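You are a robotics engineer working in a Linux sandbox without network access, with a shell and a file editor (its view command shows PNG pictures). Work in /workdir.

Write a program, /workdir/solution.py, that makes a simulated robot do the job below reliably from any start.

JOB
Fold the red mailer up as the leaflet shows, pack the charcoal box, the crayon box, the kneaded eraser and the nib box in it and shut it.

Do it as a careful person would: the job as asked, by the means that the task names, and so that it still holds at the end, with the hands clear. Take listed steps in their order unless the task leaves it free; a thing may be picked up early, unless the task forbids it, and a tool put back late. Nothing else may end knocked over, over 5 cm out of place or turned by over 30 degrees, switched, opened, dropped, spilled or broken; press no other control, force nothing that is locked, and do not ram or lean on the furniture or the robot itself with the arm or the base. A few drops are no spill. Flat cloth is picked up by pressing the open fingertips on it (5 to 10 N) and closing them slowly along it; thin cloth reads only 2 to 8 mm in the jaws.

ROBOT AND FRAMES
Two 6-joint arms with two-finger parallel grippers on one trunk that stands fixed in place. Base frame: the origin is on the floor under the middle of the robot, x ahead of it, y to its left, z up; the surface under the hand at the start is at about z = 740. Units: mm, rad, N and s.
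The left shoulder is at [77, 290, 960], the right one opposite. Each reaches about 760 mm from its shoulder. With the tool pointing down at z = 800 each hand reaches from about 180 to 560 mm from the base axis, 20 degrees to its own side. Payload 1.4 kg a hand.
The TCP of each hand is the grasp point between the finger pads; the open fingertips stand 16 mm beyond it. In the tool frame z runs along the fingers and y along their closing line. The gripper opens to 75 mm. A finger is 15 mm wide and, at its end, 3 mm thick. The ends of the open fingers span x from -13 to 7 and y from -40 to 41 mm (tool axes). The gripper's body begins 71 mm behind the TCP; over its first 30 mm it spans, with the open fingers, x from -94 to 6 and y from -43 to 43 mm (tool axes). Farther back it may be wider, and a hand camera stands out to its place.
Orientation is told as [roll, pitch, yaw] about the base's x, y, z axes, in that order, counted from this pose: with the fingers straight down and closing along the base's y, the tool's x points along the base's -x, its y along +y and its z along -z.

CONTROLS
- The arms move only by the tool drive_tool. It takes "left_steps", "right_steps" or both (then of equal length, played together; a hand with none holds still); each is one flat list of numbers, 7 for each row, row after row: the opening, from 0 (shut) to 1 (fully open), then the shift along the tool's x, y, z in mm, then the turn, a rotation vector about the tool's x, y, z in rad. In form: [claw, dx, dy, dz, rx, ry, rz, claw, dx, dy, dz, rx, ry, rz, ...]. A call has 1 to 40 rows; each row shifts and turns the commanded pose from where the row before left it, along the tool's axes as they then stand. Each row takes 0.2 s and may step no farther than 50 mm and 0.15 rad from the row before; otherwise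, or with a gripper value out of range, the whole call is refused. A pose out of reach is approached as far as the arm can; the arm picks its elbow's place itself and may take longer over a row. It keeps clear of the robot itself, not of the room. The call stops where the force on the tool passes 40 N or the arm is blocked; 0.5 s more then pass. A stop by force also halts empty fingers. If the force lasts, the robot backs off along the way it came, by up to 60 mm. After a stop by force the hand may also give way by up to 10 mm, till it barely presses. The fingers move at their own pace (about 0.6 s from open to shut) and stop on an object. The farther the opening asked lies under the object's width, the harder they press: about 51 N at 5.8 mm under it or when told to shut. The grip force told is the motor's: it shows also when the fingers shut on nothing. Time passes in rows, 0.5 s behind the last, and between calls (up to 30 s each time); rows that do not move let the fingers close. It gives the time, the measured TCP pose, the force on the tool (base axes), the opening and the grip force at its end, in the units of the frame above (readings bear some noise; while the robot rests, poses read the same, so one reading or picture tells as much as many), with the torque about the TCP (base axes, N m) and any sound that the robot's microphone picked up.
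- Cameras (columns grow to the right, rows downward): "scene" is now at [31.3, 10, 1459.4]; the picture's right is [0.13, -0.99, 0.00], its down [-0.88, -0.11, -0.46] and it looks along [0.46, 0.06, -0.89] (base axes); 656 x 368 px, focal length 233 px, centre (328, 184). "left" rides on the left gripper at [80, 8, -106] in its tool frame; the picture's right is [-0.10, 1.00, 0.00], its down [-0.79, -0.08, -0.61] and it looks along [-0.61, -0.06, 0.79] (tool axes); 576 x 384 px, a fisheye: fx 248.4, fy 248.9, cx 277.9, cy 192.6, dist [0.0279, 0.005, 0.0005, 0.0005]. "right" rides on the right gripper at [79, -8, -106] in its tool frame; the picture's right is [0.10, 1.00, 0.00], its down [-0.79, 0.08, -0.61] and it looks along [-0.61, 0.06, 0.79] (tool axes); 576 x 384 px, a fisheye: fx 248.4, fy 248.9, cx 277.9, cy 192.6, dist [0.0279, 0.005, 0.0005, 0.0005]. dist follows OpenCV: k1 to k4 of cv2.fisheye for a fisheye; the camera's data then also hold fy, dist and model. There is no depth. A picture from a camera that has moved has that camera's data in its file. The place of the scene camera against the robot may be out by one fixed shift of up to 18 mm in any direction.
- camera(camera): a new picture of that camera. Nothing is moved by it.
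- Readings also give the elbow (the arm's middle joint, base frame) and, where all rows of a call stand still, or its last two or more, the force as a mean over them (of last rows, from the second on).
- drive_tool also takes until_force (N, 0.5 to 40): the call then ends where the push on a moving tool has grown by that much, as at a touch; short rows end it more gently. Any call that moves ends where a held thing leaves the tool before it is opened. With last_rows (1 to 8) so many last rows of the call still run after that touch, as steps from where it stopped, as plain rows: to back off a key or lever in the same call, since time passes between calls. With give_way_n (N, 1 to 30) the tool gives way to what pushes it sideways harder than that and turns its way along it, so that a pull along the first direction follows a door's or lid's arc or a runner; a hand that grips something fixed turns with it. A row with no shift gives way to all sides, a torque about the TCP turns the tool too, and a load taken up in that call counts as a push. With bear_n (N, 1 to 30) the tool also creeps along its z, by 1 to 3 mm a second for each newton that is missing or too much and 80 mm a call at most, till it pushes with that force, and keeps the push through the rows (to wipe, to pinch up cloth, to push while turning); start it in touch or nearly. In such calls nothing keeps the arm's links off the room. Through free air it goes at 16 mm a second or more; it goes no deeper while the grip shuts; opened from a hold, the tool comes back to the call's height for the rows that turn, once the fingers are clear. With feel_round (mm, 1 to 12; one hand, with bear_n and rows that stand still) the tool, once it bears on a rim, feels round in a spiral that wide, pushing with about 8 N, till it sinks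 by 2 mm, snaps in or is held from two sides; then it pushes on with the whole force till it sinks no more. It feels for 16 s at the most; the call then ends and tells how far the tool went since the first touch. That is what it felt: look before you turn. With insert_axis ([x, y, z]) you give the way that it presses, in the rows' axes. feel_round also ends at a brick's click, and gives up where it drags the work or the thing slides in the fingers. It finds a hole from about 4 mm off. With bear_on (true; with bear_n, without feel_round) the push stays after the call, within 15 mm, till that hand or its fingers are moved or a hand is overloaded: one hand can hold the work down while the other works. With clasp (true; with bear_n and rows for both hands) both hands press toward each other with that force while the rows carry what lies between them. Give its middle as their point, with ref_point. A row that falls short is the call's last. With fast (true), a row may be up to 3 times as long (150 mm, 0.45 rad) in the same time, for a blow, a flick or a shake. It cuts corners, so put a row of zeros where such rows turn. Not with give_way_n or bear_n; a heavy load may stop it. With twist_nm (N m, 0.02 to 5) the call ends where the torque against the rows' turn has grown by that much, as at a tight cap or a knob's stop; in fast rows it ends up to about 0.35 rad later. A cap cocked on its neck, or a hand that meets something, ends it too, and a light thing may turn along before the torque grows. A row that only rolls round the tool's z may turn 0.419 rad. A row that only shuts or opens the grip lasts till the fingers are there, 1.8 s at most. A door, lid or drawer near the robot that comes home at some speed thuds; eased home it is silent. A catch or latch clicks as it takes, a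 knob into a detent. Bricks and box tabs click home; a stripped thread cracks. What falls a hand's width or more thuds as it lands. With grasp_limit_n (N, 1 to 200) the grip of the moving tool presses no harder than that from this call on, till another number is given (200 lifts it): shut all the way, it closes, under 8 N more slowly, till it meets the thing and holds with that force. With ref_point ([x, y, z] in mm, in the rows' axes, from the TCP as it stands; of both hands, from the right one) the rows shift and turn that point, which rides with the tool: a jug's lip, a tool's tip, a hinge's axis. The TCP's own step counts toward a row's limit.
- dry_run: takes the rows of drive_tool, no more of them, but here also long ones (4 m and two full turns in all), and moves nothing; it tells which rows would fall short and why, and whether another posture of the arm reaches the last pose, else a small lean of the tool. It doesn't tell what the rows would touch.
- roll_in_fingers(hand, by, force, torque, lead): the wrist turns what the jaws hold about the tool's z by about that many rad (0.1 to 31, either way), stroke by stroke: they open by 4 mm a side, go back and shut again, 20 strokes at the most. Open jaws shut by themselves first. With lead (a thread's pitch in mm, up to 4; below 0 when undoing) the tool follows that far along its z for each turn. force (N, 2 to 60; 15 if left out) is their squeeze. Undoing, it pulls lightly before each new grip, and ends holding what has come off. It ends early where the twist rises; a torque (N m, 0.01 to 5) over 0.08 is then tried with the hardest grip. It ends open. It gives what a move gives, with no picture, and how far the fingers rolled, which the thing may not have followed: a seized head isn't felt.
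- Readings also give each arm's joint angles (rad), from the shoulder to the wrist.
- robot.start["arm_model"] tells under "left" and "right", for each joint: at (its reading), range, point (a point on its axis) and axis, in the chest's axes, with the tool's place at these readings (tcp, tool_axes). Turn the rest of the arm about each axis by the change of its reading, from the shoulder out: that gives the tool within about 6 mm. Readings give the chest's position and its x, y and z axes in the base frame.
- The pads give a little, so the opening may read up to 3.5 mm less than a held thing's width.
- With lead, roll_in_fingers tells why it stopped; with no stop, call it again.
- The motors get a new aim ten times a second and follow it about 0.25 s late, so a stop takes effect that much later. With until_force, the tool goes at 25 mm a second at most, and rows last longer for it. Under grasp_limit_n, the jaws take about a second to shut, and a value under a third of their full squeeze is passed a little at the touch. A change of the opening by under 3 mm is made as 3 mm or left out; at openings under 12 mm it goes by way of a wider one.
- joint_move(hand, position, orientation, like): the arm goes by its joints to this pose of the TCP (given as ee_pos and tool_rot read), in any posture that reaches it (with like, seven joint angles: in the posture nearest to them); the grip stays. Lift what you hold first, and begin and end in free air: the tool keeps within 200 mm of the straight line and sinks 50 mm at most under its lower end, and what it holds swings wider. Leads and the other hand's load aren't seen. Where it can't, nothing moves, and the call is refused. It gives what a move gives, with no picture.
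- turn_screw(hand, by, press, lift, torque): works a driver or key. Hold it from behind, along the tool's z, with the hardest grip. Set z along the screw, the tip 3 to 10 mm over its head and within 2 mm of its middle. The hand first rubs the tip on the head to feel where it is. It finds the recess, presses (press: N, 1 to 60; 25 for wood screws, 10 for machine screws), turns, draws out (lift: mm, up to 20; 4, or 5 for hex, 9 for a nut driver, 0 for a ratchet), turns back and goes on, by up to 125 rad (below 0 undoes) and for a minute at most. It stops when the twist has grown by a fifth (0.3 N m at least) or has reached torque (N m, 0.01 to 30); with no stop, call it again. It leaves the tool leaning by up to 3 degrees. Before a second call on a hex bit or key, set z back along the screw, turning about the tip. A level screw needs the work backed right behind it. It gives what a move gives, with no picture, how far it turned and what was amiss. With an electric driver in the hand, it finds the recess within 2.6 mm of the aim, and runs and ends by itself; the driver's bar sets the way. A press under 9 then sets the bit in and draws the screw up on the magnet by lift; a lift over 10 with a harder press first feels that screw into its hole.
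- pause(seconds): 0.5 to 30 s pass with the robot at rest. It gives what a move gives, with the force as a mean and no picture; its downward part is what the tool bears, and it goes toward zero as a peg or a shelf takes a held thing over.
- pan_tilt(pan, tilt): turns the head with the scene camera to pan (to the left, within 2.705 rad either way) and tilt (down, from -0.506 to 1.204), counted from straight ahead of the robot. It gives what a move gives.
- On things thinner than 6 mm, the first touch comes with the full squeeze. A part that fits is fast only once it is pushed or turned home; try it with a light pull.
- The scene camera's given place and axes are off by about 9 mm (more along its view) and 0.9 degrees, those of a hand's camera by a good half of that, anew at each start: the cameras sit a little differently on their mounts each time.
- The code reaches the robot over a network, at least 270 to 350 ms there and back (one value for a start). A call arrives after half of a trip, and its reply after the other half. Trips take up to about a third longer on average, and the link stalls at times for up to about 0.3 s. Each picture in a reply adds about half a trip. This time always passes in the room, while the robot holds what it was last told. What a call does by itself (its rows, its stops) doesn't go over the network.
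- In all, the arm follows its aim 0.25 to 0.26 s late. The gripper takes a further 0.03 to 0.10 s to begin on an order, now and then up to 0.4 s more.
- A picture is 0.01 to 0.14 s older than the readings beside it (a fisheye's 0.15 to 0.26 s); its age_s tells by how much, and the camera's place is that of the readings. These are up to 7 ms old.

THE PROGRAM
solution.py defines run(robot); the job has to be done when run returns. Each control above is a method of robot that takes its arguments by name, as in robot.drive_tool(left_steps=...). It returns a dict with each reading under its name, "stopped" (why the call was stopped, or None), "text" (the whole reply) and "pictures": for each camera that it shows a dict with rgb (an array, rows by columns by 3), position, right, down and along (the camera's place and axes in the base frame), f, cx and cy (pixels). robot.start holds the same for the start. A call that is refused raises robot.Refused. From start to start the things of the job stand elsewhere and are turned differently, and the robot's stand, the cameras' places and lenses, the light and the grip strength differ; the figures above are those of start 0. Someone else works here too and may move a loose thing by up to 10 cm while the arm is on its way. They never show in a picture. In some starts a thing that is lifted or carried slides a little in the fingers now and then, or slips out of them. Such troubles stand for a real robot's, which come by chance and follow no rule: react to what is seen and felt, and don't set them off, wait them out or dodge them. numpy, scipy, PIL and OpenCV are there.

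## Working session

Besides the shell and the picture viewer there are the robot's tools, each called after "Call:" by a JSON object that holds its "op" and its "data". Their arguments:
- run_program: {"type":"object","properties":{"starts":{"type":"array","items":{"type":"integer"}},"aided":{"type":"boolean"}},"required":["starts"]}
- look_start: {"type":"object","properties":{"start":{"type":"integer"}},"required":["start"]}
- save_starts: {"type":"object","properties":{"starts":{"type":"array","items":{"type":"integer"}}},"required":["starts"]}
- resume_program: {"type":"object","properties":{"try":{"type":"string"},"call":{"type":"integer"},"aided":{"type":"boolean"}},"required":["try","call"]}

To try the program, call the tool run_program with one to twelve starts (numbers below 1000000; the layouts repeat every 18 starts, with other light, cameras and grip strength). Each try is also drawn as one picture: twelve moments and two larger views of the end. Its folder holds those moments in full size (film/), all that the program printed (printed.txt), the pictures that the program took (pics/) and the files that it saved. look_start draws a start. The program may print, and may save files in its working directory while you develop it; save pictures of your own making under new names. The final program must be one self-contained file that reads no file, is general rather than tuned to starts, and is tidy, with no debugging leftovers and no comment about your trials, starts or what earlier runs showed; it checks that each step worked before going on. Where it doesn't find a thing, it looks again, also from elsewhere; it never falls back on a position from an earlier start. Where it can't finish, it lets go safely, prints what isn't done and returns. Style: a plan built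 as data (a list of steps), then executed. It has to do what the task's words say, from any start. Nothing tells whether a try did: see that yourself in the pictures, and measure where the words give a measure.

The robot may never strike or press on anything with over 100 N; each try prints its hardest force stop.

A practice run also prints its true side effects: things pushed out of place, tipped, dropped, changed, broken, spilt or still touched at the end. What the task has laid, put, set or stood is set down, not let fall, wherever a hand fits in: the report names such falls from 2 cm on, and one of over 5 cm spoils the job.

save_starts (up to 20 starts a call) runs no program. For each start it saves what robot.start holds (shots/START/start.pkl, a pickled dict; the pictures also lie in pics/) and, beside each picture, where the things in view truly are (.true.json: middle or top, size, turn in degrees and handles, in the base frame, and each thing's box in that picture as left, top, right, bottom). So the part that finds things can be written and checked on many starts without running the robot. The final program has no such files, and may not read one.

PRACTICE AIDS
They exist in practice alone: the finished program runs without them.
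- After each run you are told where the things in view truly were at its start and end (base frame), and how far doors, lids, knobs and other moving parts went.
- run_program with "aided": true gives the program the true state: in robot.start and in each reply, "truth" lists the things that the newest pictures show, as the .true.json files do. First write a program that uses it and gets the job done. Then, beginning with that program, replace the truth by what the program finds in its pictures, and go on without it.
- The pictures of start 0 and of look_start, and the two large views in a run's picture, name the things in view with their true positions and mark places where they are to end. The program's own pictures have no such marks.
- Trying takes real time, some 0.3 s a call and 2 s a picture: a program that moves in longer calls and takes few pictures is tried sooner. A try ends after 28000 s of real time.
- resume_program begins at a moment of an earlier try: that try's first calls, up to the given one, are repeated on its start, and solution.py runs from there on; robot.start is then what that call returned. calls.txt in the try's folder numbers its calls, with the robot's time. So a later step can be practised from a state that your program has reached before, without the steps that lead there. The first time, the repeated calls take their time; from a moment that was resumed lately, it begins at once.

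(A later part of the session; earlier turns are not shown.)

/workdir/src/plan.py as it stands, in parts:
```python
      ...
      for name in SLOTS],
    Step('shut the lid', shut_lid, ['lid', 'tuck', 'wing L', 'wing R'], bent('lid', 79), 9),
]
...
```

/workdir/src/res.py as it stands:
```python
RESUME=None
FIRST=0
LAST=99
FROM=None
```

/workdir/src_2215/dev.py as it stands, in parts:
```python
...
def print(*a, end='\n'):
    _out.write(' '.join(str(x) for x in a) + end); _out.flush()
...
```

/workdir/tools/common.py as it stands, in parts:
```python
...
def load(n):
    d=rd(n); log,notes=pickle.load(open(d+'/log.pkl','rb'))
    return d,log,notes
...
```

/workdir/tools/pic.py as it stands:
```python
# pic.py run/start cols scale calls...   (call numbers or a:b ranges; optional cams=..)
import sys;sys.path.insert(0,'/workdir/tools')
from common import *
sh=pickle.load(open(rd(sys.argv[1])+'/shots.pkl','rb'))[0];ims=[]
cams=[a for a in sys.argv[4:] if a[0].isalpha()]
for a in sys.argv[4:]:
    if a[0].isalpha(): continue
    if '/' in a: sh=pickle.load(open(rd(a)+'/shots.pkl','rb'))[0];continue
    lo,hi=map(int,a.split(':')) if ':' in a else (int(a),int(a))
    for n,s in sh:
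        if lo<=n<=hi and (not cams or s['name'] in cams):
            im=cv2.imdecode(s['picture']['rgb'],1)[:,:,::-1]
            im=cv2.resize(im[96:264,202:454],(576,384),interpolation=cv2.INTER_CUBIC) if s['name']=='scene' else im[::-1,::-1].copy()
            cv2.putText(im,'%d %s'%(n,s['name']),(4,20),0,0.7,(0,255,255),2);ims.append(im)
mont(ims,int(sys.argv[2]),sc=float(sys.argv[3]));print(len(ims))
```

```bash
cd /workdir; for d in runs/094_* runs/098_* runs/099_*; do echo "$d: $(grep -E ' (hold|touch|squeezed|in|free|down|press) [lr] off' $d/out.txt | tail -n +1 | awk '/ touch /{f=1} f' | grep -E ' (squeezed|in|down|press) ' | sed 's/ *[0-9]* \([a-z]*\) r off \(\[[^]]*\]\).*/\1\2/' | tr -s ' ' | tr '\n' ' ')"; done
```

```text
runs/094_start21: squeezed[ 2 -13 -6] in[ 1 -11 -2] down[0 3 3] press[ 0 2 -3] press[ 0 2 -4] 
runs/094_start22: squeezed[ 2 -13 -4] in[ 3 -10 0] down[2 3 3] press[ 1 4 -3] press[ 1 3 -4] 
runs/094_start24: squeezed[ 2 -6 -4] in[ 1 -5 2] down[1 5 5] press[ 0 5 -2] press[ 0 5 -2] 
runs/094_start26: squeezed[ 2 -7 -4] in[ 2 -6 1] down[1 3 3] press[ 1 4 -4] press[ 1 4 -4] 
runs/094_start27: squeezed[ 4 -11 -6] in[ 3 -9 2] down[1 1 4] press[ 1 1 -3] press[-1 2 -3] 
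runs/094_start28: squeezed[ 1 -12 -6] in[ 1 -10 -2] down[1 4 3] press[ 1 4 -4] press[ 1 4 -3] 
runs/094_start30: squeezed[ 2 -11 -6] in[ 1 -10 -1] down[0 2 3] press[ 0 2 -2] press[ 0 2 -2] 
runs/094_start31: squeezed[ 3 -11 -7] in[ 3 -9 1] down[1 3 3] press[ 1 3 -3] press[ 1 3 -2] 
runs/094_start33: 
runs/094_start34: squeezed[ 3 -10 -6] in[ 1 -8 1] down[0 2 3] press[ 0 2 -3] press[ 0 3 -2] 
runs/098_start36: squeezed[ 2 -10 -5] in[ 2 -7 2] down[0 3 4] press[ 1 3 -3] press[ 0 3 -2] 
runs/098_start37: squeezed[ 2 -13 -5] in[ 1 -11 -1] down[0 3 3] press[ 0 3 -2] press[ 0 4 -2] 
runs/098_start38: 
runs/098_start39: squeezed[ 2 -9 -6] in[ 2 -8 1] down[0 3 4] press[ 0 3 -4] press[-1 3 -3] 
runs/098_start41: squeezed[ 4 -7 -5] in[ 4 -4 3] down[2 5 4] press[ 1 5 -4] press[ 0 6 -3] 
runs/098_start43: squeezed[ 1 -11 -5] in[ 2 -9 1] down[1 2 3] press[ 1 2 -3] press[ 0 2 -3] 
runs/098_start45: squeezed[ 5 -11 -6] in[ 3 -10 0] down[1 4 4] press[ 1 4 -4] press[ 0 4 -4] 
runs/098_start47: squeezed[ 3 -9 -7] in[ 2 -7 1] down[1 3 4] press[ 1 3 -3] press[ 0 2 -3] 
runs/098_start50: squeezed[ 3 -9 -5] in[ 3 -7 2] down[1 5 3] press[ 1 5 -2] press[ 1 5 -2] 
runs/098_start51: squeezed[ 2 -9 -5] in[ 1 -8 2] down[0 2 2] press[ 0 3 -3] press[ 0 3 -2] 
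runs/098_start52: squeezed[ 0 -12 -6] in[ 1 -9 -1] down[1 4 4] press[ 0 4 -3] press[ 0 5 -2] 
runs/098_start53: 
runs/099_start38: squeezed[ 3 -10 -6] in[ 1 -10 -2] down[0 5 3] press[ 1 5 -3] press[ 0 5 -2] 
runs/099_start40: squeezed[ 4 -11 -7] in[ 2 -10 -3] down[2 3 3] press[ 1 3 -4] press[ 0 4 -4] 
runs/099_start42: squeezed[ 3 -11 -5] in[ 2 -10 -1] down[0 4 8] press[0 4 8] press[0 4 9] 
runs/099_start44: squeezed[ 4 -11 -6] in[ 3 -10 1] down[1 1 5] press[ 1 2 -3] press[ 1 2 -3] 
runs/099_start46: squeezed[ 2 -9 -6] in[ 1 -7 2] down[1 2 3] press[ 1 3 -4] press[ 0 3 -4] 
runs/099_start48: squeezed[ 2 -7 -4] in[ 1 -8 -1] down[0 3 2] press[ 0 3 -3] press[-1 3 -3] 
runs/099_start49: squeezed[ 3 -9 -5] in[ 2 -7 2] down[0 3 4] press[ 1 3 -2] press[ 0 3 -2] 
runs/099_start50: squeezed[ 2 -8 -4] in[ 2 -6 1] down[0 4 3] press[ 1 4 -3] press[ 0 5 -2] 
runs/099_start53: squeezed[ 1 -12 -7] in[ 2 -10 -2] down[1 3 3] press[ 0 3 -3] press[ 0 3 -3] 
runs/099_start54: squeezed[ 3 -10 -5] in[ 3 -9 1] down[1 3 4] press[ 2 3 -3] press[ 2 3 -2] 
runs/099_start55: squeezed[ 2 -11 -6] in[ 2 -9 -2] down[0 5 3] press[ 1 5 -2] press[ 1 5 -2] 
runs/099_start56: squeezed[ 1 -10 -5] in[ 1 -9 -1] down[0 4 3] press[ 0 4 -2] press[-1 4 -2] 
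```

```bash
cd /workdir; python - <<'E'
import sys;sys.path.insert(0,'tools')
from common import *
d,log,notes=load('99/42')
for i in (416,417,418,419,420,428,429):
    print(i,log[i][0],log[i][2]['text'][:420].replace('\n',' | '))
E
cat src/sides.py; cat go.sh
```

```text
416 drive_tool time_s: 1125.3 | left_ee_pos: [370.1, 117.2, 806.1] | left_tool_rot: [-1.021, -0.189, 0.315] | left_force: [1.4, -0.1, 1.7] | left_moment: [-0.04, 0.03, -0.07] | left_grip_width: 12.0 | left_grasp_force: 0.0 | left_joint angles: [0.134, 0.518, 0.0, 2.48, -0.586, 0.759, 0.668] | left_elbow: [209.9, 280.2, 1189.1] | right_ee_pos: [328.2, -309.2, 918.7] | right_tool_rot: [-0.054, 0.063, -0.071] | right_force: [-0.9, 0.2, -0.1] | right_moment: 
417 drive_tool time_s: 1128.9 | left_ee_pos: [368.4, 101.3, 796.5] | left_tool_rot: [-0.996, -0.189, 0.318] | left_force: [0.0, 0.8, 14.8] | left_moment: [-0.41, -0.1, -0.04] | left_grip_width: 13.1 | left_grasp_force: 6.9 | left_joint angles: [0.197, 0.555, 0.0, 2.48, -0.649, 0.822, 0.721] | left_elbow: [216.1, 269.1, 1184.1] | right_ee_pos: [328.2, -309.2, 918.7] | right_tool_rot: [-0.054, 0.063, -0.071] | right_force: [-1.7, -0.6, -1.4] | right_moment:
418 drive_tool time_s: 1134.4 | left_ee_pos: [367.8, 101.3, 796.5] | left_tool_rot: [-0.996, -0.189, 0.318] | left_force: [0.8, -0.1, 16.1] | left_moment: [-0.34, 0.02, 0.01] | left_grip_width: 13.1 | left_grasp_force: 6.7 | left_joint angles: [0.197, 0.555, 0.0, 2.482, -0.649, 0.822, 0.721] | left_elbow: [216.1, 269.1, 1184.1] | right_ee_pos: [344.5, -91.0, 809.0] | right_tool_rot: [-0.18, 0.904, -1.663] | right_force: [1.2, -1.3, 0.0] | right_moment: [0
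419 drive_tool time_s: 1143.1 | left_ee_pos: [370.6, 101.7, 796.2] | left_tool_rot: [-0.995, -0.203, 0.325] | left_force: [-0.2, -1.4, 14.7] | left_mean force: [0.36, -0.76, 15.27] | left_moment: [-0.31, -0.12, 0.01] | left_grip_width: 13.1 | left_grasp_force: 7.2 | left_joint angles: [0.199, 0.553, 0.0, 2.482, -0.66, 0.834, 0.721] | left_elbow: [216.2, 269.0, 1185.0] | right_ee_pos: [462.4, -99.0, 863.6] | right_tool_rot: [-0.136, 0.887, -1.643] | right_
420 drive_tool time_s: 1146.6 | left_ee_pos: [370.6, 101.6, 796.3] | left_tool_rot: [-0.995, -0.203, 0.325] | left_force: [1.8, 0.5, 15.7] | left_moment: [-0.3, -0.07, 0.04] | left_grip_width: 13.1 | left_grasp_force: 6.8 | left_joint angles: [0.199, 0.553, 0.0, 2.482, -0.66, 0.834, 0.721] | left_elbow: [216.2, 269.0, 1185.0] | right_ee_pos: [385.2, -153.0, 834.3] | right_tool_rot: [-0.206, 0.909, -1.677] | right_force: [-2.6, 1.1, 0.9] | right_moment: [0
428 drive_tool time_s: 1166.5 | left_ee_pos: [366.5, 111.7, 805.8] | left_tool_rot: [-1.002, -0.192, 0.605] | left_force: [-0.7, 0.8, 2.2] | left_moment: [-0.01, 0.03, -0.03] | left_grip_width: 12.0 | left_grasp_force: 0.1 | left_joint angles: [0.23, 0.485, 0.0, 2.686, -0.949, 1.061, 0.988] | left_elbow: [198.9, 266.9, 1193.2] | right_ee_pos: [331.2, -306.8, 917.8] | right_tool_rot: [-0.054, 0.056, -0.059] | right_force: [2.3, 0.5, 0.0] | right_moment: [0
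429 drive_tool time_s: 1170.0 | left_ee_pos: [368.2, 100.2, 792.3] | left_tool_rot: [-0.97, -0.202, 0.618] | left_force: [1.8, -1.7, 12.2] | left_moment: [-0.29, -0.1, 0.04] | left_grip_width: 13.1 | left_grasp_force: 5.2 | left_joint angles: [0.288, 0.539, 0.0, 2.663, -0.976, 1.136, 1.016] | left_elbow: [208.9, 256.0, 1185.9] | left hand out of reach, approached as far as the arm can: row 13 (row 13: the arm would meet the robot's body; short by 9.
HOLD_DEPTH, CARRY_ANGLE = 24.0, 72.0
WORKER, TAG = {-1: 'left', 1: 'right'}, {-1: ' L', 1: ' R'}


def leaning(s, outward, frontward):
    """Tool axes with the camera toward the box's front, the wrist leaned toward side s and toward the front."""
    return tool(swung(EZ, s * EX, outward), -EY, frontward)


def carry(job, grip, path):
    """Pinches the front wall and slides the box along a path by it."""
    pinch(job, grip, HOLD_DEPTH)
    if not pinched(job, grip.hand):
        raise Trouble('the front wall was missed')
    way = grip.way(max(CARRY_ANGLE, job.angles['front']), HOLD_DEPTH).but(EZ)
    job.move({grip.hand: [way.carried(box) for box in [job.box] + path]}, 14)
    job.box = path[-1]


def turn_round(job):
    """Turns the box by its front wall toward the robot, as far as one grip allows."""
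    path = slide(job.box, job.facing(), 1.0)

    def reach(grip):
        easy = [grip.ease(box, [job.angles['front'], CARRY_ANGLE]) > 0.2 for box in [job.box] + path]
        return np.cumprod(easy).sum() - 1
    grip = easiest((reach(g) - g.lean / 100, g) for g in grips('front'))
    carry(job, grip, path[:reach(grip)])
    let_go(job, grip, job.angles['front'], HOLD_DEPTH)


def holding(s):
    return Grip(WORKER[-s], 'front', (-s * 60, -51.6), 52.1, s, 36)


def can_hold(job, s):
    return min(holding(s).ease(box, [job.angles['front'], CARRY_ANGLE], HOLD_DEPTH)
               for box in [job.box] + slide(job.box, job.facing(), 1.0)) > 0.08 and job.lies_at(job.facing(), 110, 30)


def hold_front(job, s):
    """For work on side s, the other hand takes the front wall, sets the box straight and bears down on it."""
    grip = holding(s)
    if job.holder == grip.hand:
        return
    release_front(job)
    if not can_hold(job, s):
        turn_round(job)
        job.look()
    carry(job, grip, slide(job.box, job.facing(), 1.0))
    rest = job.angles['front']
    job.go(grip.hand, grip.way(max(CARRY_ANGLE, rest), HOLD_DEPTH, press=6),
           grip.way(np.clip(rest, 83, 90), HOLD_DEPTH, press=12, torque=100 * (rest < 80)), speed=6)
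    job.holder, job.front_rest, job.angles['front'] = grip.hand, min(rest, 90), 90
    if not pinched(job, grip.hand):
        raise Trouble('the front wall slipped out of the fingers')
    job.look()


def release_front(job, *creases):
    if job.holder:
        s = SIDE[job.holder]
        grip, job.holder, job.angles['front'] = holding(s), None, job.front_rest
        job.go(grip.hand, grip.way(job.front_rest, HOLD_DEPTH, press=4), speed=6)
        let_go(job, grip, job.front_rest, HOLD_DEPTH)
        job.go(grip.hand, job.goal(grip.hand).but([-s * 90, -20, 20]), speed=40)
        job.look('front', *creases)


def set_straight(job):
    if not job.lies_at(job.facing(), 15, 7):
        hold_front(job, 1)
    release_front(job)


def fold_ear(job, s, wall):
    """Pushes an ear of the front or back wall far in with a fingertip, so that it springs back to square."""
    hand, name, back = WORKER[s], wall + ' ear' + TAG[s], wall == 'back'

    def way(angle, share=1.0, radius=31.0):
        t = back * np.interp(angle, (20, 100), (0, 1))
        T = frames({**job.angles, name: angle, 'back': (1 - t) * job.angles['back'] + t * 90})[name]
        return Way(tool(swung(EZ, -EY, 4 * back + 20 * t), -s * EX, -30),
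                   apply(T, (s * (94.8 + radius), 75 if back else -75, -4)), 0,
                   share * (55 / radius * T[:3, 2] - 1.5 * t * EZ), CORNER)
    hold_front(job, s)
    start = way(job.angles[name] - 22, 0)
    job.travel({hand: [start.but([s * 25, 0, 45]), start]}, 70)
    most = 154 if back else 143
    job.go(hand, *[way(angle) for angle in np.linspace(job.angles[name] + 15, most, 8)], *[way(most)] * 16, speed=8)
    job.note('ear', hand)
    job.angles[name] = 82
    job.go(hand, way(115, 0.5), way(90, 0.1), way(60, 0), way(60, 0).but([s * 25, 0, 45]), speed=10)


def side_way(s, outer, roll, radius, opening, outward, share=1.0):
    """The finger on the inner half of a side wall that is raised and rolled by these angles."""
    tag = TAG[s]
    T = frames({'outer' + tag: outer, 'top' + tag: roll / 2, 'inner' + tag: roll / 2})['inner' + tag]
    at = apply(T, (s * (158.2 + radius), np.interp(roll, (60, 120), (-20, -10)), -CARD / 2))
    R = leaning(s, outward, np.interp(outer, (25, 70), (0, 38)))
    point = fingertip(R, -s * EX, opening, 2.5) if radius < 50 else fingertip(R, -s * EX, opening, 4.5) - 18 * EZ
    return Way(R, at, opening, share * 110 / radius * (T[:3, 2] + s * T[:3, 0] * (roll > 110)), point)


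def get_under(job, s):
    """Tips the box to get a finger under a side wall that lies flat."""
    hand, holder = WORKER[s], WORKER[-s]
    under = side_way(s, 6, 7, 50, 0, 45, 0)
    job.travel({hand: [under.but([s * 32, 0, 50]), under.but([s * 32, 0, 8])]}, 70)
    held, crease = job.goal(holder), pose(None, -s * 98.2 * EX)
    tipped = held.free().carried(crease @ pose(turn(-s * 0.125 * EY)) @ inv(crease))
    job.move({hand: [under.but(s * 32 * EX)] * 3 + [under], holder: [held.free(), tipped]}, 5, job.box)
    job.move({hand: [side_way(s, 14, 14, 50, 0, 45, 0.3)], holder: [held.free(), held]}, 5, job.box)
    job.go(hand, side_way(s, 30, 20, 50, 0, 45, 0.5), speed=9)


def raise_side(job, s):
    """Folds a side wall up and its inner half over, from flat or from where it has sprung back to."""
    hand, outer = WORKER[s], job.angles['outer' + TAG[s]]

    def outside(x, outward, opening, push=0.0):
        R = leaning(s, outward, 38 - outward / 3)
        return Way(R, (s * x, -12, 35), opening, -s * push * EX, fingertip(R, s * EX, opening))
    if outer > 25 and job.misses[roll_in, s]:
        job.travel({hand: [outside(190, 45, 62).but(30 * EZ), outside(190, 45, 62)]}, 70)
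        job.go(hand, outside(110, 45, 62), *[outside(99, *k, 4) for k in ((45, 62), (20, 46), (0, 41))], speed=6)
    else:
        if outer > 25:
            start = side_way(s, outer - 15, 0, 34, 0, 45, 0)
            job.travel({hand: [start.but([s * 45, 0, 30]), start.but(s * 45 * EX), start]}, 70)
        else:
            get_under(job, s)
        job.go(hand, side_way(s, 47, 22, 34, 0, 35, 0.4), side_way(s, 66, 22, 35, 0, 15, 0.4),
               side_way(s, 88, 24, 36, 10, 0, 0.5), speed=9)
        job.go(hand, *[side_way(s, 90, roll, 37, gap, 0) for roll, gap in ((60, 45), (95, 54), (125, 50))], speed=5)
    job.angles['outer' + TAG[s]] = 90
    job.note('up', hand, hand, 'scene')


def roll_in(job, s):
    """Rolls the inner wall over the ears and squeezes it, low down, till its tab drops into the slot."""
    hand, tag = WORKER[s], TAG[s]
    job.misses[roll_in, s] += 1
    narrower = min(38, job.goal(hand).opening - 9)
    job.go(hand, side_way(s, 90, 150, 37, narrower, 0), side_way(s, 90, 168, 37, 26, 0), speed=5)
    job.angles.update({'top' + tag: 78, 'inner' + tag: 102, 'front': 90, 'back': 87})
    job.note('168', hand)

    def astride(z, opening, press=0.0):
        return Way(leaning(s, 0, 38), (s * 94.7, -13, z), opening, -press * EZ, CORNER)
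    job.go(hand, *[astride(14, 16, -2).but(-3 * s * EX)] * 2, *[astride(14, 0, -2)] * 3, speed=3)
    for opening in (8.5, 9.2, 7.8):
        job.go(hand, *[astride(15, 15)] * 2, *[astride(31, 15)] * 2, *[astride(29, opening)] * 4,
               astride(27, opening, 12), *[astride(21, opening, 17)] * 3, astride(19, opening), speed=4)
        job.note('stroke', hand)
        if 'click' in job.heard:
            break
    job.go(hand, *[astride(19, 32)] * 3, astride(72, 32).but(-5 * EY), astride(80, 32).but([s * 60, -20, 0]),
           speed=14)
    job.note('off', hand)


def press_home(job, s):
    """Presses on the top of a rolled side wall, so that its tab sits deep in the slot."""
    hand = WORKER[s]

    def way(z, press=0.0):
        return Way(leaning(s, 0, 31), (s * 92, -16, z), 0, -press * EZ, CORNER)
    job.travel({hand: [way(75).but([s * 60, -20, 0]), way(72)]}, 75)
    job.go(hand, way(62), way(53), *[way(54, 22)] * 2, speed=4)
    job.note('pressed', hand)
    job.go(hand, way(56), way(68), way(75).but([s * 60, -20, 0]))
    job.angles.update({'top' + TAG[s]: 90, 'inner' + TAG[s]: 90})


def square_back(job, s):
    """Nudges the back wall upright from behind, so that its ears lie low enough for the side wall to roll over."""
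    def way(x, y):
        return Way(tool(EZ, s * EX, 50), (s * x, y, 95), 0, point=CORNER)
    behind = apply(frames(job.angles)['lid'], (0, 145, 0))[1] + 32
    job.travel({WORKER[s]: [way(170, -20), way(170, behind), way(113, behind)]}, 95)
    job.go(WORKER[s], way(113, 40), way(113, 40), speed=6)
    job.note('square', WORKER[s], 'scene', WORKER[s])
    job.angles['back'] = 88
    job.go(WORKER[s], way(115, 88), way(170, 90), way(170, -20))


def fold_side(job):
    """Rolls a side wall in; one whose wing is bent comes second, when the back wall is held upright."""
    s = min({-1, 1} - job.clicked, key=lambda s: (max(job.angles['wing' + TAG[s]], 7), s))
    outer, *others = [name + TAG[s] for name in ('outer', 'top', 'wing')]

    def caught():
        return job.angles[outer] > 78 and job.misses[roll_in, s] > (0 if 'click' in job.heard else 2)
    hold_front(job, s)
    job.go(WORKER[-s], holding(s).way(90, HOLD_DEPTH, press=12, torque=100))
    if not caught():
        if job.angles['back'] < 87 and not job.clicked:
            square_back(job, s)
            job.look('back')
        raise_side(job, s)
        job.heard = ''
        roll_in(job, s)
    if 'click' not in job.heard:
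        job.look(outer, *others)
    if job.angles[outer] > 78:
        press_home(job, s)
        job.look(outer, *others)
    if caught():
        job.clicked.add(s)
        job.latched.update({name + TAG[s]: 90.0 for name in ('outer', 'top', 'inner', 'front ear', 'back ear')})
        job.angles.update(job.latched)
        job.front_rest = 88
#!/bin/bash
# go.sh [run call]   (LAST=n limits the plan)
cd /workdir; python tools/res.py $1 $2; ./build.sh kin.py cam.py model.py calib.py shape.py eyes.py track.py spot.py arm.py flap.py job.py survey.py walls.py sides.py lid.py items.py plan.py dev.py res.py devjob.py
```

```bash
cd /workdir; cat src/model.py; cat src/track.py
```

```text
TABLE, CARD = 740.0, 3.0


def mirrored(half):
    return half + [(-x, y) for x, y in half[::-1]]


def blank():
    """The mailer's panels, flat: name -> parent, point on the crease, crease axis, outline."""
    panels = {
        'floor': (None, (0, 51.6), -EX, mirrored([(98.2, -51.6), (98.2, 51.6)])),
        'front': ('floor', (0, -51.6), -EX,
                  mirrored([(4, -93.6), (9, -97.5), (10.5, -103.7), (94.8, -103.7), (94.8, -51.6)])),
        'back': ('floor', (0, 51.6), EX, mirrored([(94.8, 51.6), (94.8, 104.5)])),
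        'lid': ('back', (0, 104.5), EX, mirrored([(86.9, 104.5), (86.9, 203.8)])),
        'tuck': ('lid', (0, 203.8), EX,
                 mirrored([(82.3, 203.8), (81.6, 232.0), (77.5, 241.0), (69.5, 247.3), (60.0, 249.4)])),
    }
    ear = [(94.8, 54.7), (138.0, 54.7), (141.5, 58.0), (141.5, 85.9), (115.4, 100.8), (94.8, 101.5)]
    for tag, s in (('L', -1), ('R', 1)):
        for name, parent, crease, outline in (
                ('front ear', 'front', 94.8, [(x, -y) for x, y in ear[::-1]]),
                ('back ear', 'back', 94.8, ear),
                ('outer', 'floor', 98.2, [(98.2, -52.6), (151.2, -52.6), (151.2, 52.6), (98.2, 52.6)]),
                ('top', 'outer ' + tag, 151.2, [(151.2, -48.8), (158.2, -48.6), (158.2, 48.6), (151.2, 48.8)]),
                ('inner', 'top ' + tag, 158.2, [(158.2, -48.6), (207.9, -45.5), (207.9, 45.5), (158.2, 48.6)]),
                ('wing', 'lid', 86.9, [(86.9, 107.5), (99.3, 109.6), (113.4, 121.4), (130.0, 147.4),
                                       (130.0, 181.0), (86.9, 196.4)])):
            panels[name + ' ' + tag] = (parent, (s * crease, 0), -s * EY, [(s * x, y) for x, y in outline[::s]])
    return {name: (parent, np.array([*at, 0.0]), axis, np.array([(x, y, 0.0) for x, y in outline]))
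            for name, (parent, at, axis, outline) in panels.items()}


PANELS = blank()


def frames(angles):
    """Each panel's flat coordinates -> the box's axes (origin on the table), for crease angles in degrees."""
    out = {}
    for name, (parent, at, axis, _) in PANELS.items():
        R = turn(axis * np.radians(angles.get(name, 0.0)))
        out[name] = (out[parent] if parent else pose(None, CARD / 2 * EZ)) @ pose(R, at - R @ at)
    return out


def on_table(x, y, yaw):
    return pose(turn(yaw * EZ), (x, y, TABLE))


def place_of(T):
    return np.array([T[0, 3], T[1, 3], np.arctan2(T[1, 0], T[0, 0])])


def along_outline(outline, step, margin):
    """Points along a panel's outline, and the outline's direction at each."""
    points, ways = [], []
    for a, b in zip(outline, np.roll(outline, -1, 0)):
        length = np.linalg.norm(b - a)
        if length > 2 * margin:
            t = np.linspace(margin, length - margin, int(length / step) + 2)
            points.append(a + t[:, None] * (b - a) / length)
            ways.append(np.tile((b - a) / length, (len(t), 1)))
    return np.vstack(points), np.vstack(ways)


def rims():
    """Points round every panel of the flat blank: place, direction, the panel's number, and whether card ends there."""
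    points, ways = zip(*[along_outline(outline, 5.0, 3.0) for *_, outline in PANELS.values()])
    owners = np.repeat(np.arange(len(PANELS)), list(map(len, points)))
    points, ways = np.vstack(points), np.vstack(ways)
    cut = np.array([all(cv2.pointPolygonTest(outline[:, :2].astype(np.float32), (float(x), float(y)), True) < -3.5
                        for *_, outline in PANELS.values()) for x, y, _ in points + 5.0 * np.cross(ways, EZ)])
    crease = np.any([(np.abs(np.cross(points - at, axis)[:, 2]) < 0.3) & np.isin(owners, [k, NAMES.index(parent)])
                     for k, (parent, at, axis, _) in enumerate(PANELS.values()) if parent], 0)
    return points, ways, owners, cut, crease


def panel_map():
    """The number of the panel, counted from 1, at each millimetre of the flat blank."""
    numbers = np.zeros((2 * MAP_REACH + 1, 2 * MAP_REACH + 1), np.uint8)
    for k, (*_, outline) in enumerate(PANELS.values()):
        cv2.fillPoly(numbers, [(outline[:, 1::-1] + MAP_REACH).round().astype(np.int32)], k + 1)
    return numbers


def hangs_on(name):
    return [name] + hangs_on(PANELS[name][0]) if name else []


NAMES, MAP_REACH = list(PANELS), 260
RIM, RIM_WAYS, RIM_PANEL, RIM_OPEN, RIM_CREASE = rims()
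PANEL_MAP = panel_map()
MOVED_BY = np.array([[crease in hangs_on(name) for crease in NAMES[1:]] for name in NAMES])
FLAT_EDGES = RIM[RIM_OPEN] + CARD * EZ, RIM_WAYS[RIM_OPEN]
SURVEY_XS, SURVEY_YS = np.arange(100.0, 900.0, 4.0), np.arange(-460.0, 460.0, 4.0)
WATCHED = ('front', 'back', 'lid', 'tuck', 'wing L', 'wing R')


def panel_poses(box, angles):
    return box @ np.array(list(frames(angles).values()))


def rim_points(panels):
    return np.einsum('nij,nj->ni', panels[RIM_PANEL, :3, :3], RIM) + panels[RIM_PANEL, :3, 3]


def hits(panels, eye, points):
    """For each panel and each line from an eye to a point, how far along it they meet (1 is at the point)."""
    back = np.linalg.inv(panels)
    start, ways = back[:, :3, :3] @ eye + back[:, :3, 3], back[:, :3, :3] @ (points - eye).T
    t = -start[:, 2:] / (ways[:, 2] + 1e-9)
    x, y = [np.clip(start[:, i, None] + t * ways[:, i] + MAP_REACH + 0.5, 0, 2 * MAP_REACH).astype(int) for i in (0, 1)]
    return np.where((PANEL_MAP[x, y] == 1 + np.arange(len(panels))[:, None]) & (t > 0), t, np.inf)


class Outline:
    """The mailer's edges that a view should show: where red ends, and cut edges that cross red card as stripes."""

    def __init__(self, view, panels):
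        self.view, eye, own = view, view.camera[:3, 3], panels[RIM_PANEL]
        points, ways = [np.einsum('nij,nj->ni', own[:, :3, :3], v) for v in (RIM, RIM_WAYS)]
        points, face = points + own[:, :3, 3], own[:, :3, 2]
        distance = np.linalg.norm(eye - points, axis=1)
        toward = (eye - points) / distance[:, None]
        beyond = np.cross(ways, face)
        facing, edge_on = np.sign((face * toward).sum(1))[:, None], (beyond * toward).sum(1)
        ways, outward = ways * facing, np.cross(ways * facing, toward)
        across = np.linalg.norm(outward, axis=1) + 1e-9
        before = hits(panels, eye, points - 1.5 * beyond)
        before[RIM_PANEL, np.arange(len(RIM))] = np.inf
        beside = hits(panels, eye, points + 1.8 * outward / across[:, None]).min(0)
        stripe = np.isfinite(beside)
        points = points + CARD / 2 * facing * ~stripe[:, None] * face
        pixels, normals = edge_normals(view.picture, apply(inv(view.camera), points), ways @ view.camera[:3, :3])
        keep = ((before.min(0) > 1) & (beside > 1 - 2.0 / distance) & (across > 0.3) & (distance > 110)
                & (toward @ view.camera[:3, 2] < -0.2) & (sample(view.clear, pixels) > 0.99)
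                & (~stripe | (~RIM_CREASE & (edge_on > 0.3))))
        reach = 1.3 + stripe * view.picture['f'] * CARD / 2 * edge_on / across / distance
        self.probes = (reach[:, None] * np.where(stripe[:, None], [-1, 1, 0], [-1, -1, 1]))[keep]
        self.points, self.pixels, self.normals, self.panel = points[keep], pixels[keep], normals[keep], RIM_PANEL[keep]

    def response(self, offsets):
        """How much less red the picture is at each edge than beside it, at offsets along the edge's normal."""
        t = self.probes[:, None, :] + offsets[:, None]
        reds = sample(self.view.reds, self.pixels[:, None, None] + t[..., None] * self.normals[:, None, None])
        return reds[:, :, :2].min(2) - reds[:, :, 2]

    def borne_out(self):
        return np.clip(self.response(np.array([-0.8, 0.0, 0.8]))[..., 1].max(1) / 0.12, 0, 1)

    def offsets(self, window):
        """How far off each edge is found, in pixels, and whether it is found."""
        t = np.arange(-window, window + 0.1, 0.2)
        fall, share = np.moveaxis(self.response(t), -1, 0)
        merit = fall * (share > 0.06) * (1 - 0.4 * (t / (window + 1)) ** 2)
        best = merit.argmax(1)
        return t[best], (merit.max(1) > 6) & (best > 0) & (best < len(t) - 1)

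    def gradients(self):
        return np.column_stack([((self.view.pixels(self.points + 0.1 * e) - self.pixels) * self.normals).sum(1) / 0.1
                                for e in np.eye(3)])


def evidence(views, box, angles):
    """For each edge point that the views should show: how well they bear it out, and its panel's number."""
    panels = panel_poses(box, angles)
    outlines = [Outline(view, panels) for view in views]
    return np.concatenate([o.borne_out() for o in outlines]), np.concatenate([o.panel for o in outlines])


def covered(view, panels):
    """The red area, in square centimetres, that the panels cover in a view, less twice the area that is not red."""
    mask = np.zeros(view.red.shape, np.uint8)
    pixels = view.pixels(rim_points(panels))
    for k in range(len(panels)):
        cv2.fillPoly(mask, [pixels[RIM_PANEL == k].round().astype(np.int32)], 1)
    scale = np.linalg.norm(view.camera[:3, 3] - panels[0, :3, 3]) / view.picture['f'] / 10
    return ((3 * view.red[mask > 0] - 2) * view.clear[mask > 0]).sum() * scale ** 2


def likeness(views, box, angles):
    area = sum(covered(view, panel_poses(box, angles)) for view in views)
    return (evidence(views, box, angles)[0] - 0.4).sum() + 0.5 * area


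def fit_mailer(views, box, angles, windows=(6, 4, 3, 2, 2)):
    """Refines the mailer's pose and creases; each camera may be turned a little, too."""
    n = len(NAMES) + 5
    spread = np.r_[0.01, 0.01, 0.1, 15, 15, 0.5, np.full(n - 6, np.radians(4)),
                   np.repeat([0.003 if view.name in HANDS else 0.001 for view in views], 3)]
    x = np.zeros(len(spread))

    def state():
        return (box @ twist(x[:6]),
                {**angles, **{name: angles[name] + np.degrees(d) for name, d in zip(NAMES[1:], x[6:n])}},
                [view.turned(spin) for view, spin in zip(views, x[n:].reshape(-1, 3))])
    for window in windows:
        now, creases, turned = state()
        panels, rows, wanted = panel_poses(now, creases), [], []
        axes = np.array([T[:3, :3] @ PANELS[name][2] for name, T in zip(NAMES, panels)])[1:]
        hinges = np.array([apply(T, PANELS[name][1]) for name, T in zip(NAMES, panels)])[1:]
        for k, view in enumerate(turned):
            outline = Outline(view, panels)
            off, found = outline.offsets(window if view.name in HANDS else 1 + window / 2)
            g, p = outline.gradients(), outline.points
            J = np.zeros((len(p), len(x)))
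            J[:, :6] = np.hstack([np.cross(p - now[:3, 3], g) @ now[:3, :3], g @ now[:3, :3]])
            J[:, 6:n] = (np.cross(p[:, None] - hinges, g[:, None]) * axes).sum(2) * MOVED_BY[outline.panel]
            J[:, n + 3 * k:n + 3 * k + 3] = -np.cross(p - view.camera[:3, 3], g) @ view.camera[:3, :3]
            rows.append(J[found])
            wanted.append(off[found] + J[found] @ x)
        J, wanted = np.vstack(rows), np.concatenate(wanted)
        for scale in (window, window / 2, window / 3, window / 4):
            weighed = J.T / (1 + ((wanted - J @ x) / scale) ** 2) / 0.7 ** 2
            x = np.linalg.solve(weighed @ J + np.diag(spread ** -2.0), weighed @ wanted)
    return state()


def find_mailer(view, box, angles, turns):
    """The mailer's rough pose, from the patch of table that it covers with red, and how well that matches."""
    eye, options = view.camera[:3, 3], []
    signs = view.at((2 * view.red - 1) * view.clear, table_grid(SURVEY_XS, SURVEY_YS, CARD))
    for yaw in place_of(box)[2] + np.radians(turns):
        shape = np.zeros((141, 141), np.uint8)
        for T, (*_, outline) in zip(panel_poses(on_table(*box[:2, 3], yaw), angles), PANELS.values()):
            sight = apply(T, outline) - eye
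            patch = eye + sight * (TABLE + CARD - eye[2]) / sight[:, 2:] - box[:3, 3]
            cv2.fillPoly(shape, [(70 + patch[:, 1::-1] / 4).round().astype(np.int32)], 1)
        pattern = 2 * shape.astype(np.float32) - cv2.dilate(shape, disc(6))
        score = cv2.filter2D(signs, -1, pattern / np.abs(pattern).sum(), borderType=cv2.BORDER_CONSTANT)
        i, j = np.unravel_index(score.argmax(), score.shape)
        options.append((score[i, j], SURVEY_XS[i], SURVEY_YS[j], yaw))
    return on_table(*max(options)[1:]), max(options)[0]


def variants(angles, name):
    """The states that one crease can give; with its back wall half up, the blank may rock onto its lid."""
    low, high, step = (-55, 92, 2.0) if name == 'lid' else (-15, 91 if name.startswith(('outer', 'top')) else 112, 3.0)
    states = [{**angles, name: a, name.replace('top', 'inner'): a} for a in np.arange(low, high, step)]
    if name == 'back':
        return [{**state, 'floor': rocked}
                for state in states for rocked in {0.0, state[name] * (12 < state[name] < 70)}]
    return states


def follow(views, box, angles, creases):
    """The mailer's state, with some creases sought over their whole range, and the share of its edges borne out."""
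    angles, turned = dict(angles), views
    for _ in range(3 if creases else 2):
        for name in creases:
            angles = max(variants(angles, name),
                         key=lambda tried: likeness(turned, box, tried) - abs(tried[name] - angles[name]) / 40)
        fitted, found, turned = fit_mailer(views, box, angles)
        box = on_table(*place_of(fitted))
    angles.update({name: found[name] for name in (*WATCHED, *creases) if not name.startswith('top')})
    return evidence(turned, fitted, found)[0].mean(), box, angles


def track(views, box, angles, creases):
    """Follows the mailer from its last state; where that fits badly, seeks its place and all its creases anew."""
    best = follow(views, box, angles, creases)
    for sought, least in ((creases, 0.8), ([name for name in NAMES[1:] if not name.startswith('inner')], 0.72)):
        if best[0] < least:
            rough = find_mailer(views[0], box, angles, range(0, 360, 4))[0]
            best = max([best] + [follow(views, at, angles, sought) for at in (rough, best[1])], key=lambda fit: fit[0])
    return best
```

```bash
cd /workdir; cp -r src src_0030; sed -i "s/bent('lid', 79), 9)/bent('lid', 79), 2)/" src/plan.py; ./go.sh 99/42 396; cp src_0030/plan.py src/plan.py; cat tools/res.py | head -30
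```

```text
import sys,pickle;sys.path.insert(0,'/workdir/tools')
from mont import rd
import os
st=None;n=0
if len(sys.argv)>2:
    n=int(sys.argv[2]);f=rd(sys.argv[1])+'/states.pkl'
    if os.path.exists(f): S=pickle.load(open(f,'rb'));st=S[max(k for k in S if k<=n)]
open('/workdir/src/res.py','w').write('RESUME=%r\nFIRST=%d\nLAST=%s\nFROM=%r\n'%(st,n,os.environ.get('LAST','99'),os.environ.get('FROM')))
```

Call:
{"op": "resume_program", "data": {"try": "099_start42", "call": 396, "aided": true}}

```text
start 42: the program ran to its end; ended at 1186 s after 60 calls; force stops 2, the hardest at 40 N; side effects: none; picture: runs/100_start42/film.png
truly, at the start (base frame, mm): red mailer middle [442.0, -68.0, 741.0], turned 85.0 degrees; charcoal box middle [572.0, 246.0, 748.0], turned -21.0 degrees; red mailer inside top [438.0, -68.0, 743.0], turned 85.0 degrees; crayon box middle [498.0, -438.0, 748.0], turned 165.0 degrees; kneaded eraser middle [582.0, 108.0, 748.0], turned 13.0 degrees; nib box middle [353.0, -383.0, 748.0], turned 92.0 degrees; red mailer left back ear middle [355.0, -178.0, 741.0], turned to 0.0 degrees (shut 90.0, open 0.0); red mailer left lid wing middle [278.0, -159.0, 741.0], turned to 0.0 degrees (shut 90.0, open 0.0); red mailer left wall top middle [428.0, -222.0, 741.0], turned to -0.0 degrees (shut 90.0, open 0.0); red mailer left inner wall middle [425.0, -251.0, 741.0], turned to 0.0 degrees (shut 90.0, open 0.0); red mailer left outer wall middle [430.0, -193.0, 741.0], turned to -0.0 degrees (shut 90.0, open 0.0); red mailer back wall middle [364.0, -61.0, 741.0], turned to -0.0 degrees (shut 90.0, open 0.0); red mailer lid middle [288.0, -54.0, 741.0], turned to -0.0 degrees (shut 90.0, open 0.0); red mailer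 left front ear middle [507.0, -192.0, 741.0], turned to -0.0 degrees (shut 90.0, open 0.0); red mailer tuck flap middle [216.0, -47.0, 741.0], turned to -0.0 degrees (shut 90.0, open 0.0); red mailer front wall middle [519.0, -75.0, 741.0], turned to 0.0 degrees (shut 90.0, open 0.0)
truly, at the end (base frame, mm): red mailer middle [421.0, -8.0, 741.0], turned -82.0 degrees; charcoal box middle [426.0, 14.0, 751.0], turned 9.0 degrees; red mailer inside top [425.0, -7.0, 743.0], turned -82.0 degrees; crayon box middle [427.0, -35.0, 751.0], turned -171.0 degrees; kneaded eraser middle [416.0, 55.0, 751.0], turned 8.0 degrees; nib box middle [442.0, -80.0, 751.0], turned -168.0 degrees; red mailer left lid wing middle [415.0, 78.0, 826.0], turned to 94.0 degrees (shut 90.0, open 0.0); red mailer left wall top middle [407.0, 86.0, 794.0], turned to 94.6 degrees (shut 90.0, open 0.0); red mailer right lid wing middle [441.0, -94.0, 826.0], turned to 87.3 degrees (shut 90.0, open 0.0); red mailer right wall top middle [435.0, -102.0, 794.0], turned to 93.7 degrees (shut 90.0, open 0.0); red mailer left outer wall middle [406.0, 90.0, 768.0], turned to 89.5 degrees (shut 90.0, open 0.0); red mailer left inner wall middle [407.0, 83.0, 768.0], turned to 84.6 degrees (shut 90.0, open 0.0); red mailer right outer wall middle [435.0, -105.0, 768.0], turned to 89.5 degrees (shut 90.0, open 0.0); red mailer right inner wall middle [434.0, -98.0, 768.0], turned to 85.5 degrees (shut 90.0, open 0.0); red mailer tuck flap middle [396.0, -11.0, 868.0], turned to 80.4 degrees (shut 90.0, open 0.0); red mailer lid middle [444.0, -4.0, 836.0], turned to 33.7 degrees (shut 90.0, open 0.0)
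truly, parts that move: red mailer left back ear turns from 90 (shut) to 0 (open) degrees: 0 at the start, -26.9 to 143.7 on the way, 89.4 at the end; red mailer left lid wing turns from 90 (shut) to 0 (open) degrees: 0 at the start, 0 to 162.5 on the way, 94 at the end; red mailer left wall top turns from 90 (shut) to 0 (open) degrees: -0 at the start, -0 to 95 on the way, 94.6 at the end; red mailer left inner wall turns from 90 (shut) to 0 (open) degrees: 0 at the start, 0 to 112.1 on the way, 84.6 at the end; red mailer left outer wall turns from 90 (shut) to 0 (open) degrees: -0 at the start, -0 to 90.5 on the way, 89.5 at the end; red mailer back wall turns from 90 (shut) to 0 (open) degrees: -0 at the start, -0 to 145.8 on the way, 86.7 at the end; red mailer lid turns from 90 (shut) to 0 (open) degrees: -0 at the start, -63 to 80.1 on the way, 33.7 at the end; red mailer left front ear turns from 90 (shut) to 0 (open) degrees: -0 at the start, -0 to 141.1 on the way, 89.4 at the end
```

```bash
cd /workdir; cat runs/100_start42/out.txt; python tools/pic.py 100/42 4 0.75 400:440 left right
```

```text
 399 look q 0.83 moved [0 0 0]  | true [0 0 0]  {'top R': 94, 'top L': 94, 'front ear R': 89, 'outer R': 90, 'front ear L': 89, 'outer L': 90, 'wing R': 88, 'inner R': 85, 'wing L': 94, 'inner L': 86, 'front': 90, 'tuck': 80}
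== 399 shut the lid t=1067
 401 hold l off [-1  3 -1] F [ -1  -1 -16] w 13.1 | true [1 0 0]  {'back': 89, 'lid': -34}
 404 touch r off [ 2 -1  0] F [-1  1 -1] w 74.5 | true [1 0 0]  
 407 lid51 r off [ 0 -4 -2] F [ 0 -2 -2] w 74.7 | true [1 0 0]  {'lid': 50}
 410 squeezed r off [  3 -12  -6] F [ 0  1 -3] w 31.7 | true [ 3 -5 -4]  {'tuck': 121, 'lid': 58}
 413 in r off [  2 -11  -2] F [ 0  2 -5] w 31.9 | true [ 3 -5 -4]  {'tuck': 116, 'lid': 73}
 416 free r off [ 1 -3 -2] F [ 0  0 -2] w 45.2 | true [ 2 -5 -3]  {'tuck': 102}
 419 down r off [1 5 8] F [ 0 -1 -5] w 45.2 | true [ 2 -5 -3]  {'tuck': 99, 'lid': 79}
 422 press r off [1 5 9] F [  0  -1 -14] w 45.0 | true [ 2 -5 -3]  
 425 press r off [1 5 9] F [  0   0 -24] w 44.8 | true [ 2 -5 -3]  
 435 look q 0.83 moved [ 4 -7 -3] {'back': 93, 'lid': 65, 'tuck': 110, 'wing L': 115, 'wing R': 111} ERR tuck +6 ERR wing L +20 ERR wing R +22 | true [0 1 0]  {'tuck': 103, 'lid': 66}
== 435 shut the lid t=1125
 437 hold l off [-1 -2 -1] F [  1   0 -18] w 13.1 | true [1 2 0]  
 440 open r off [-5  1 11] F [ 1  3 -4] w 0.0 | true [-7 18 10]  {'tuck': 124, 'back': 87, 'lid': 9}
 450 look q 0.81 moved [-7 18 11] {'lid': 32, 'tuck': 82, 'wing L': 93, 'wing R': 87} | true [ 2  1 -1]  {'tuck': 80, 'lid': 34}
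FAILED shut the lid
cpu 13
20
```

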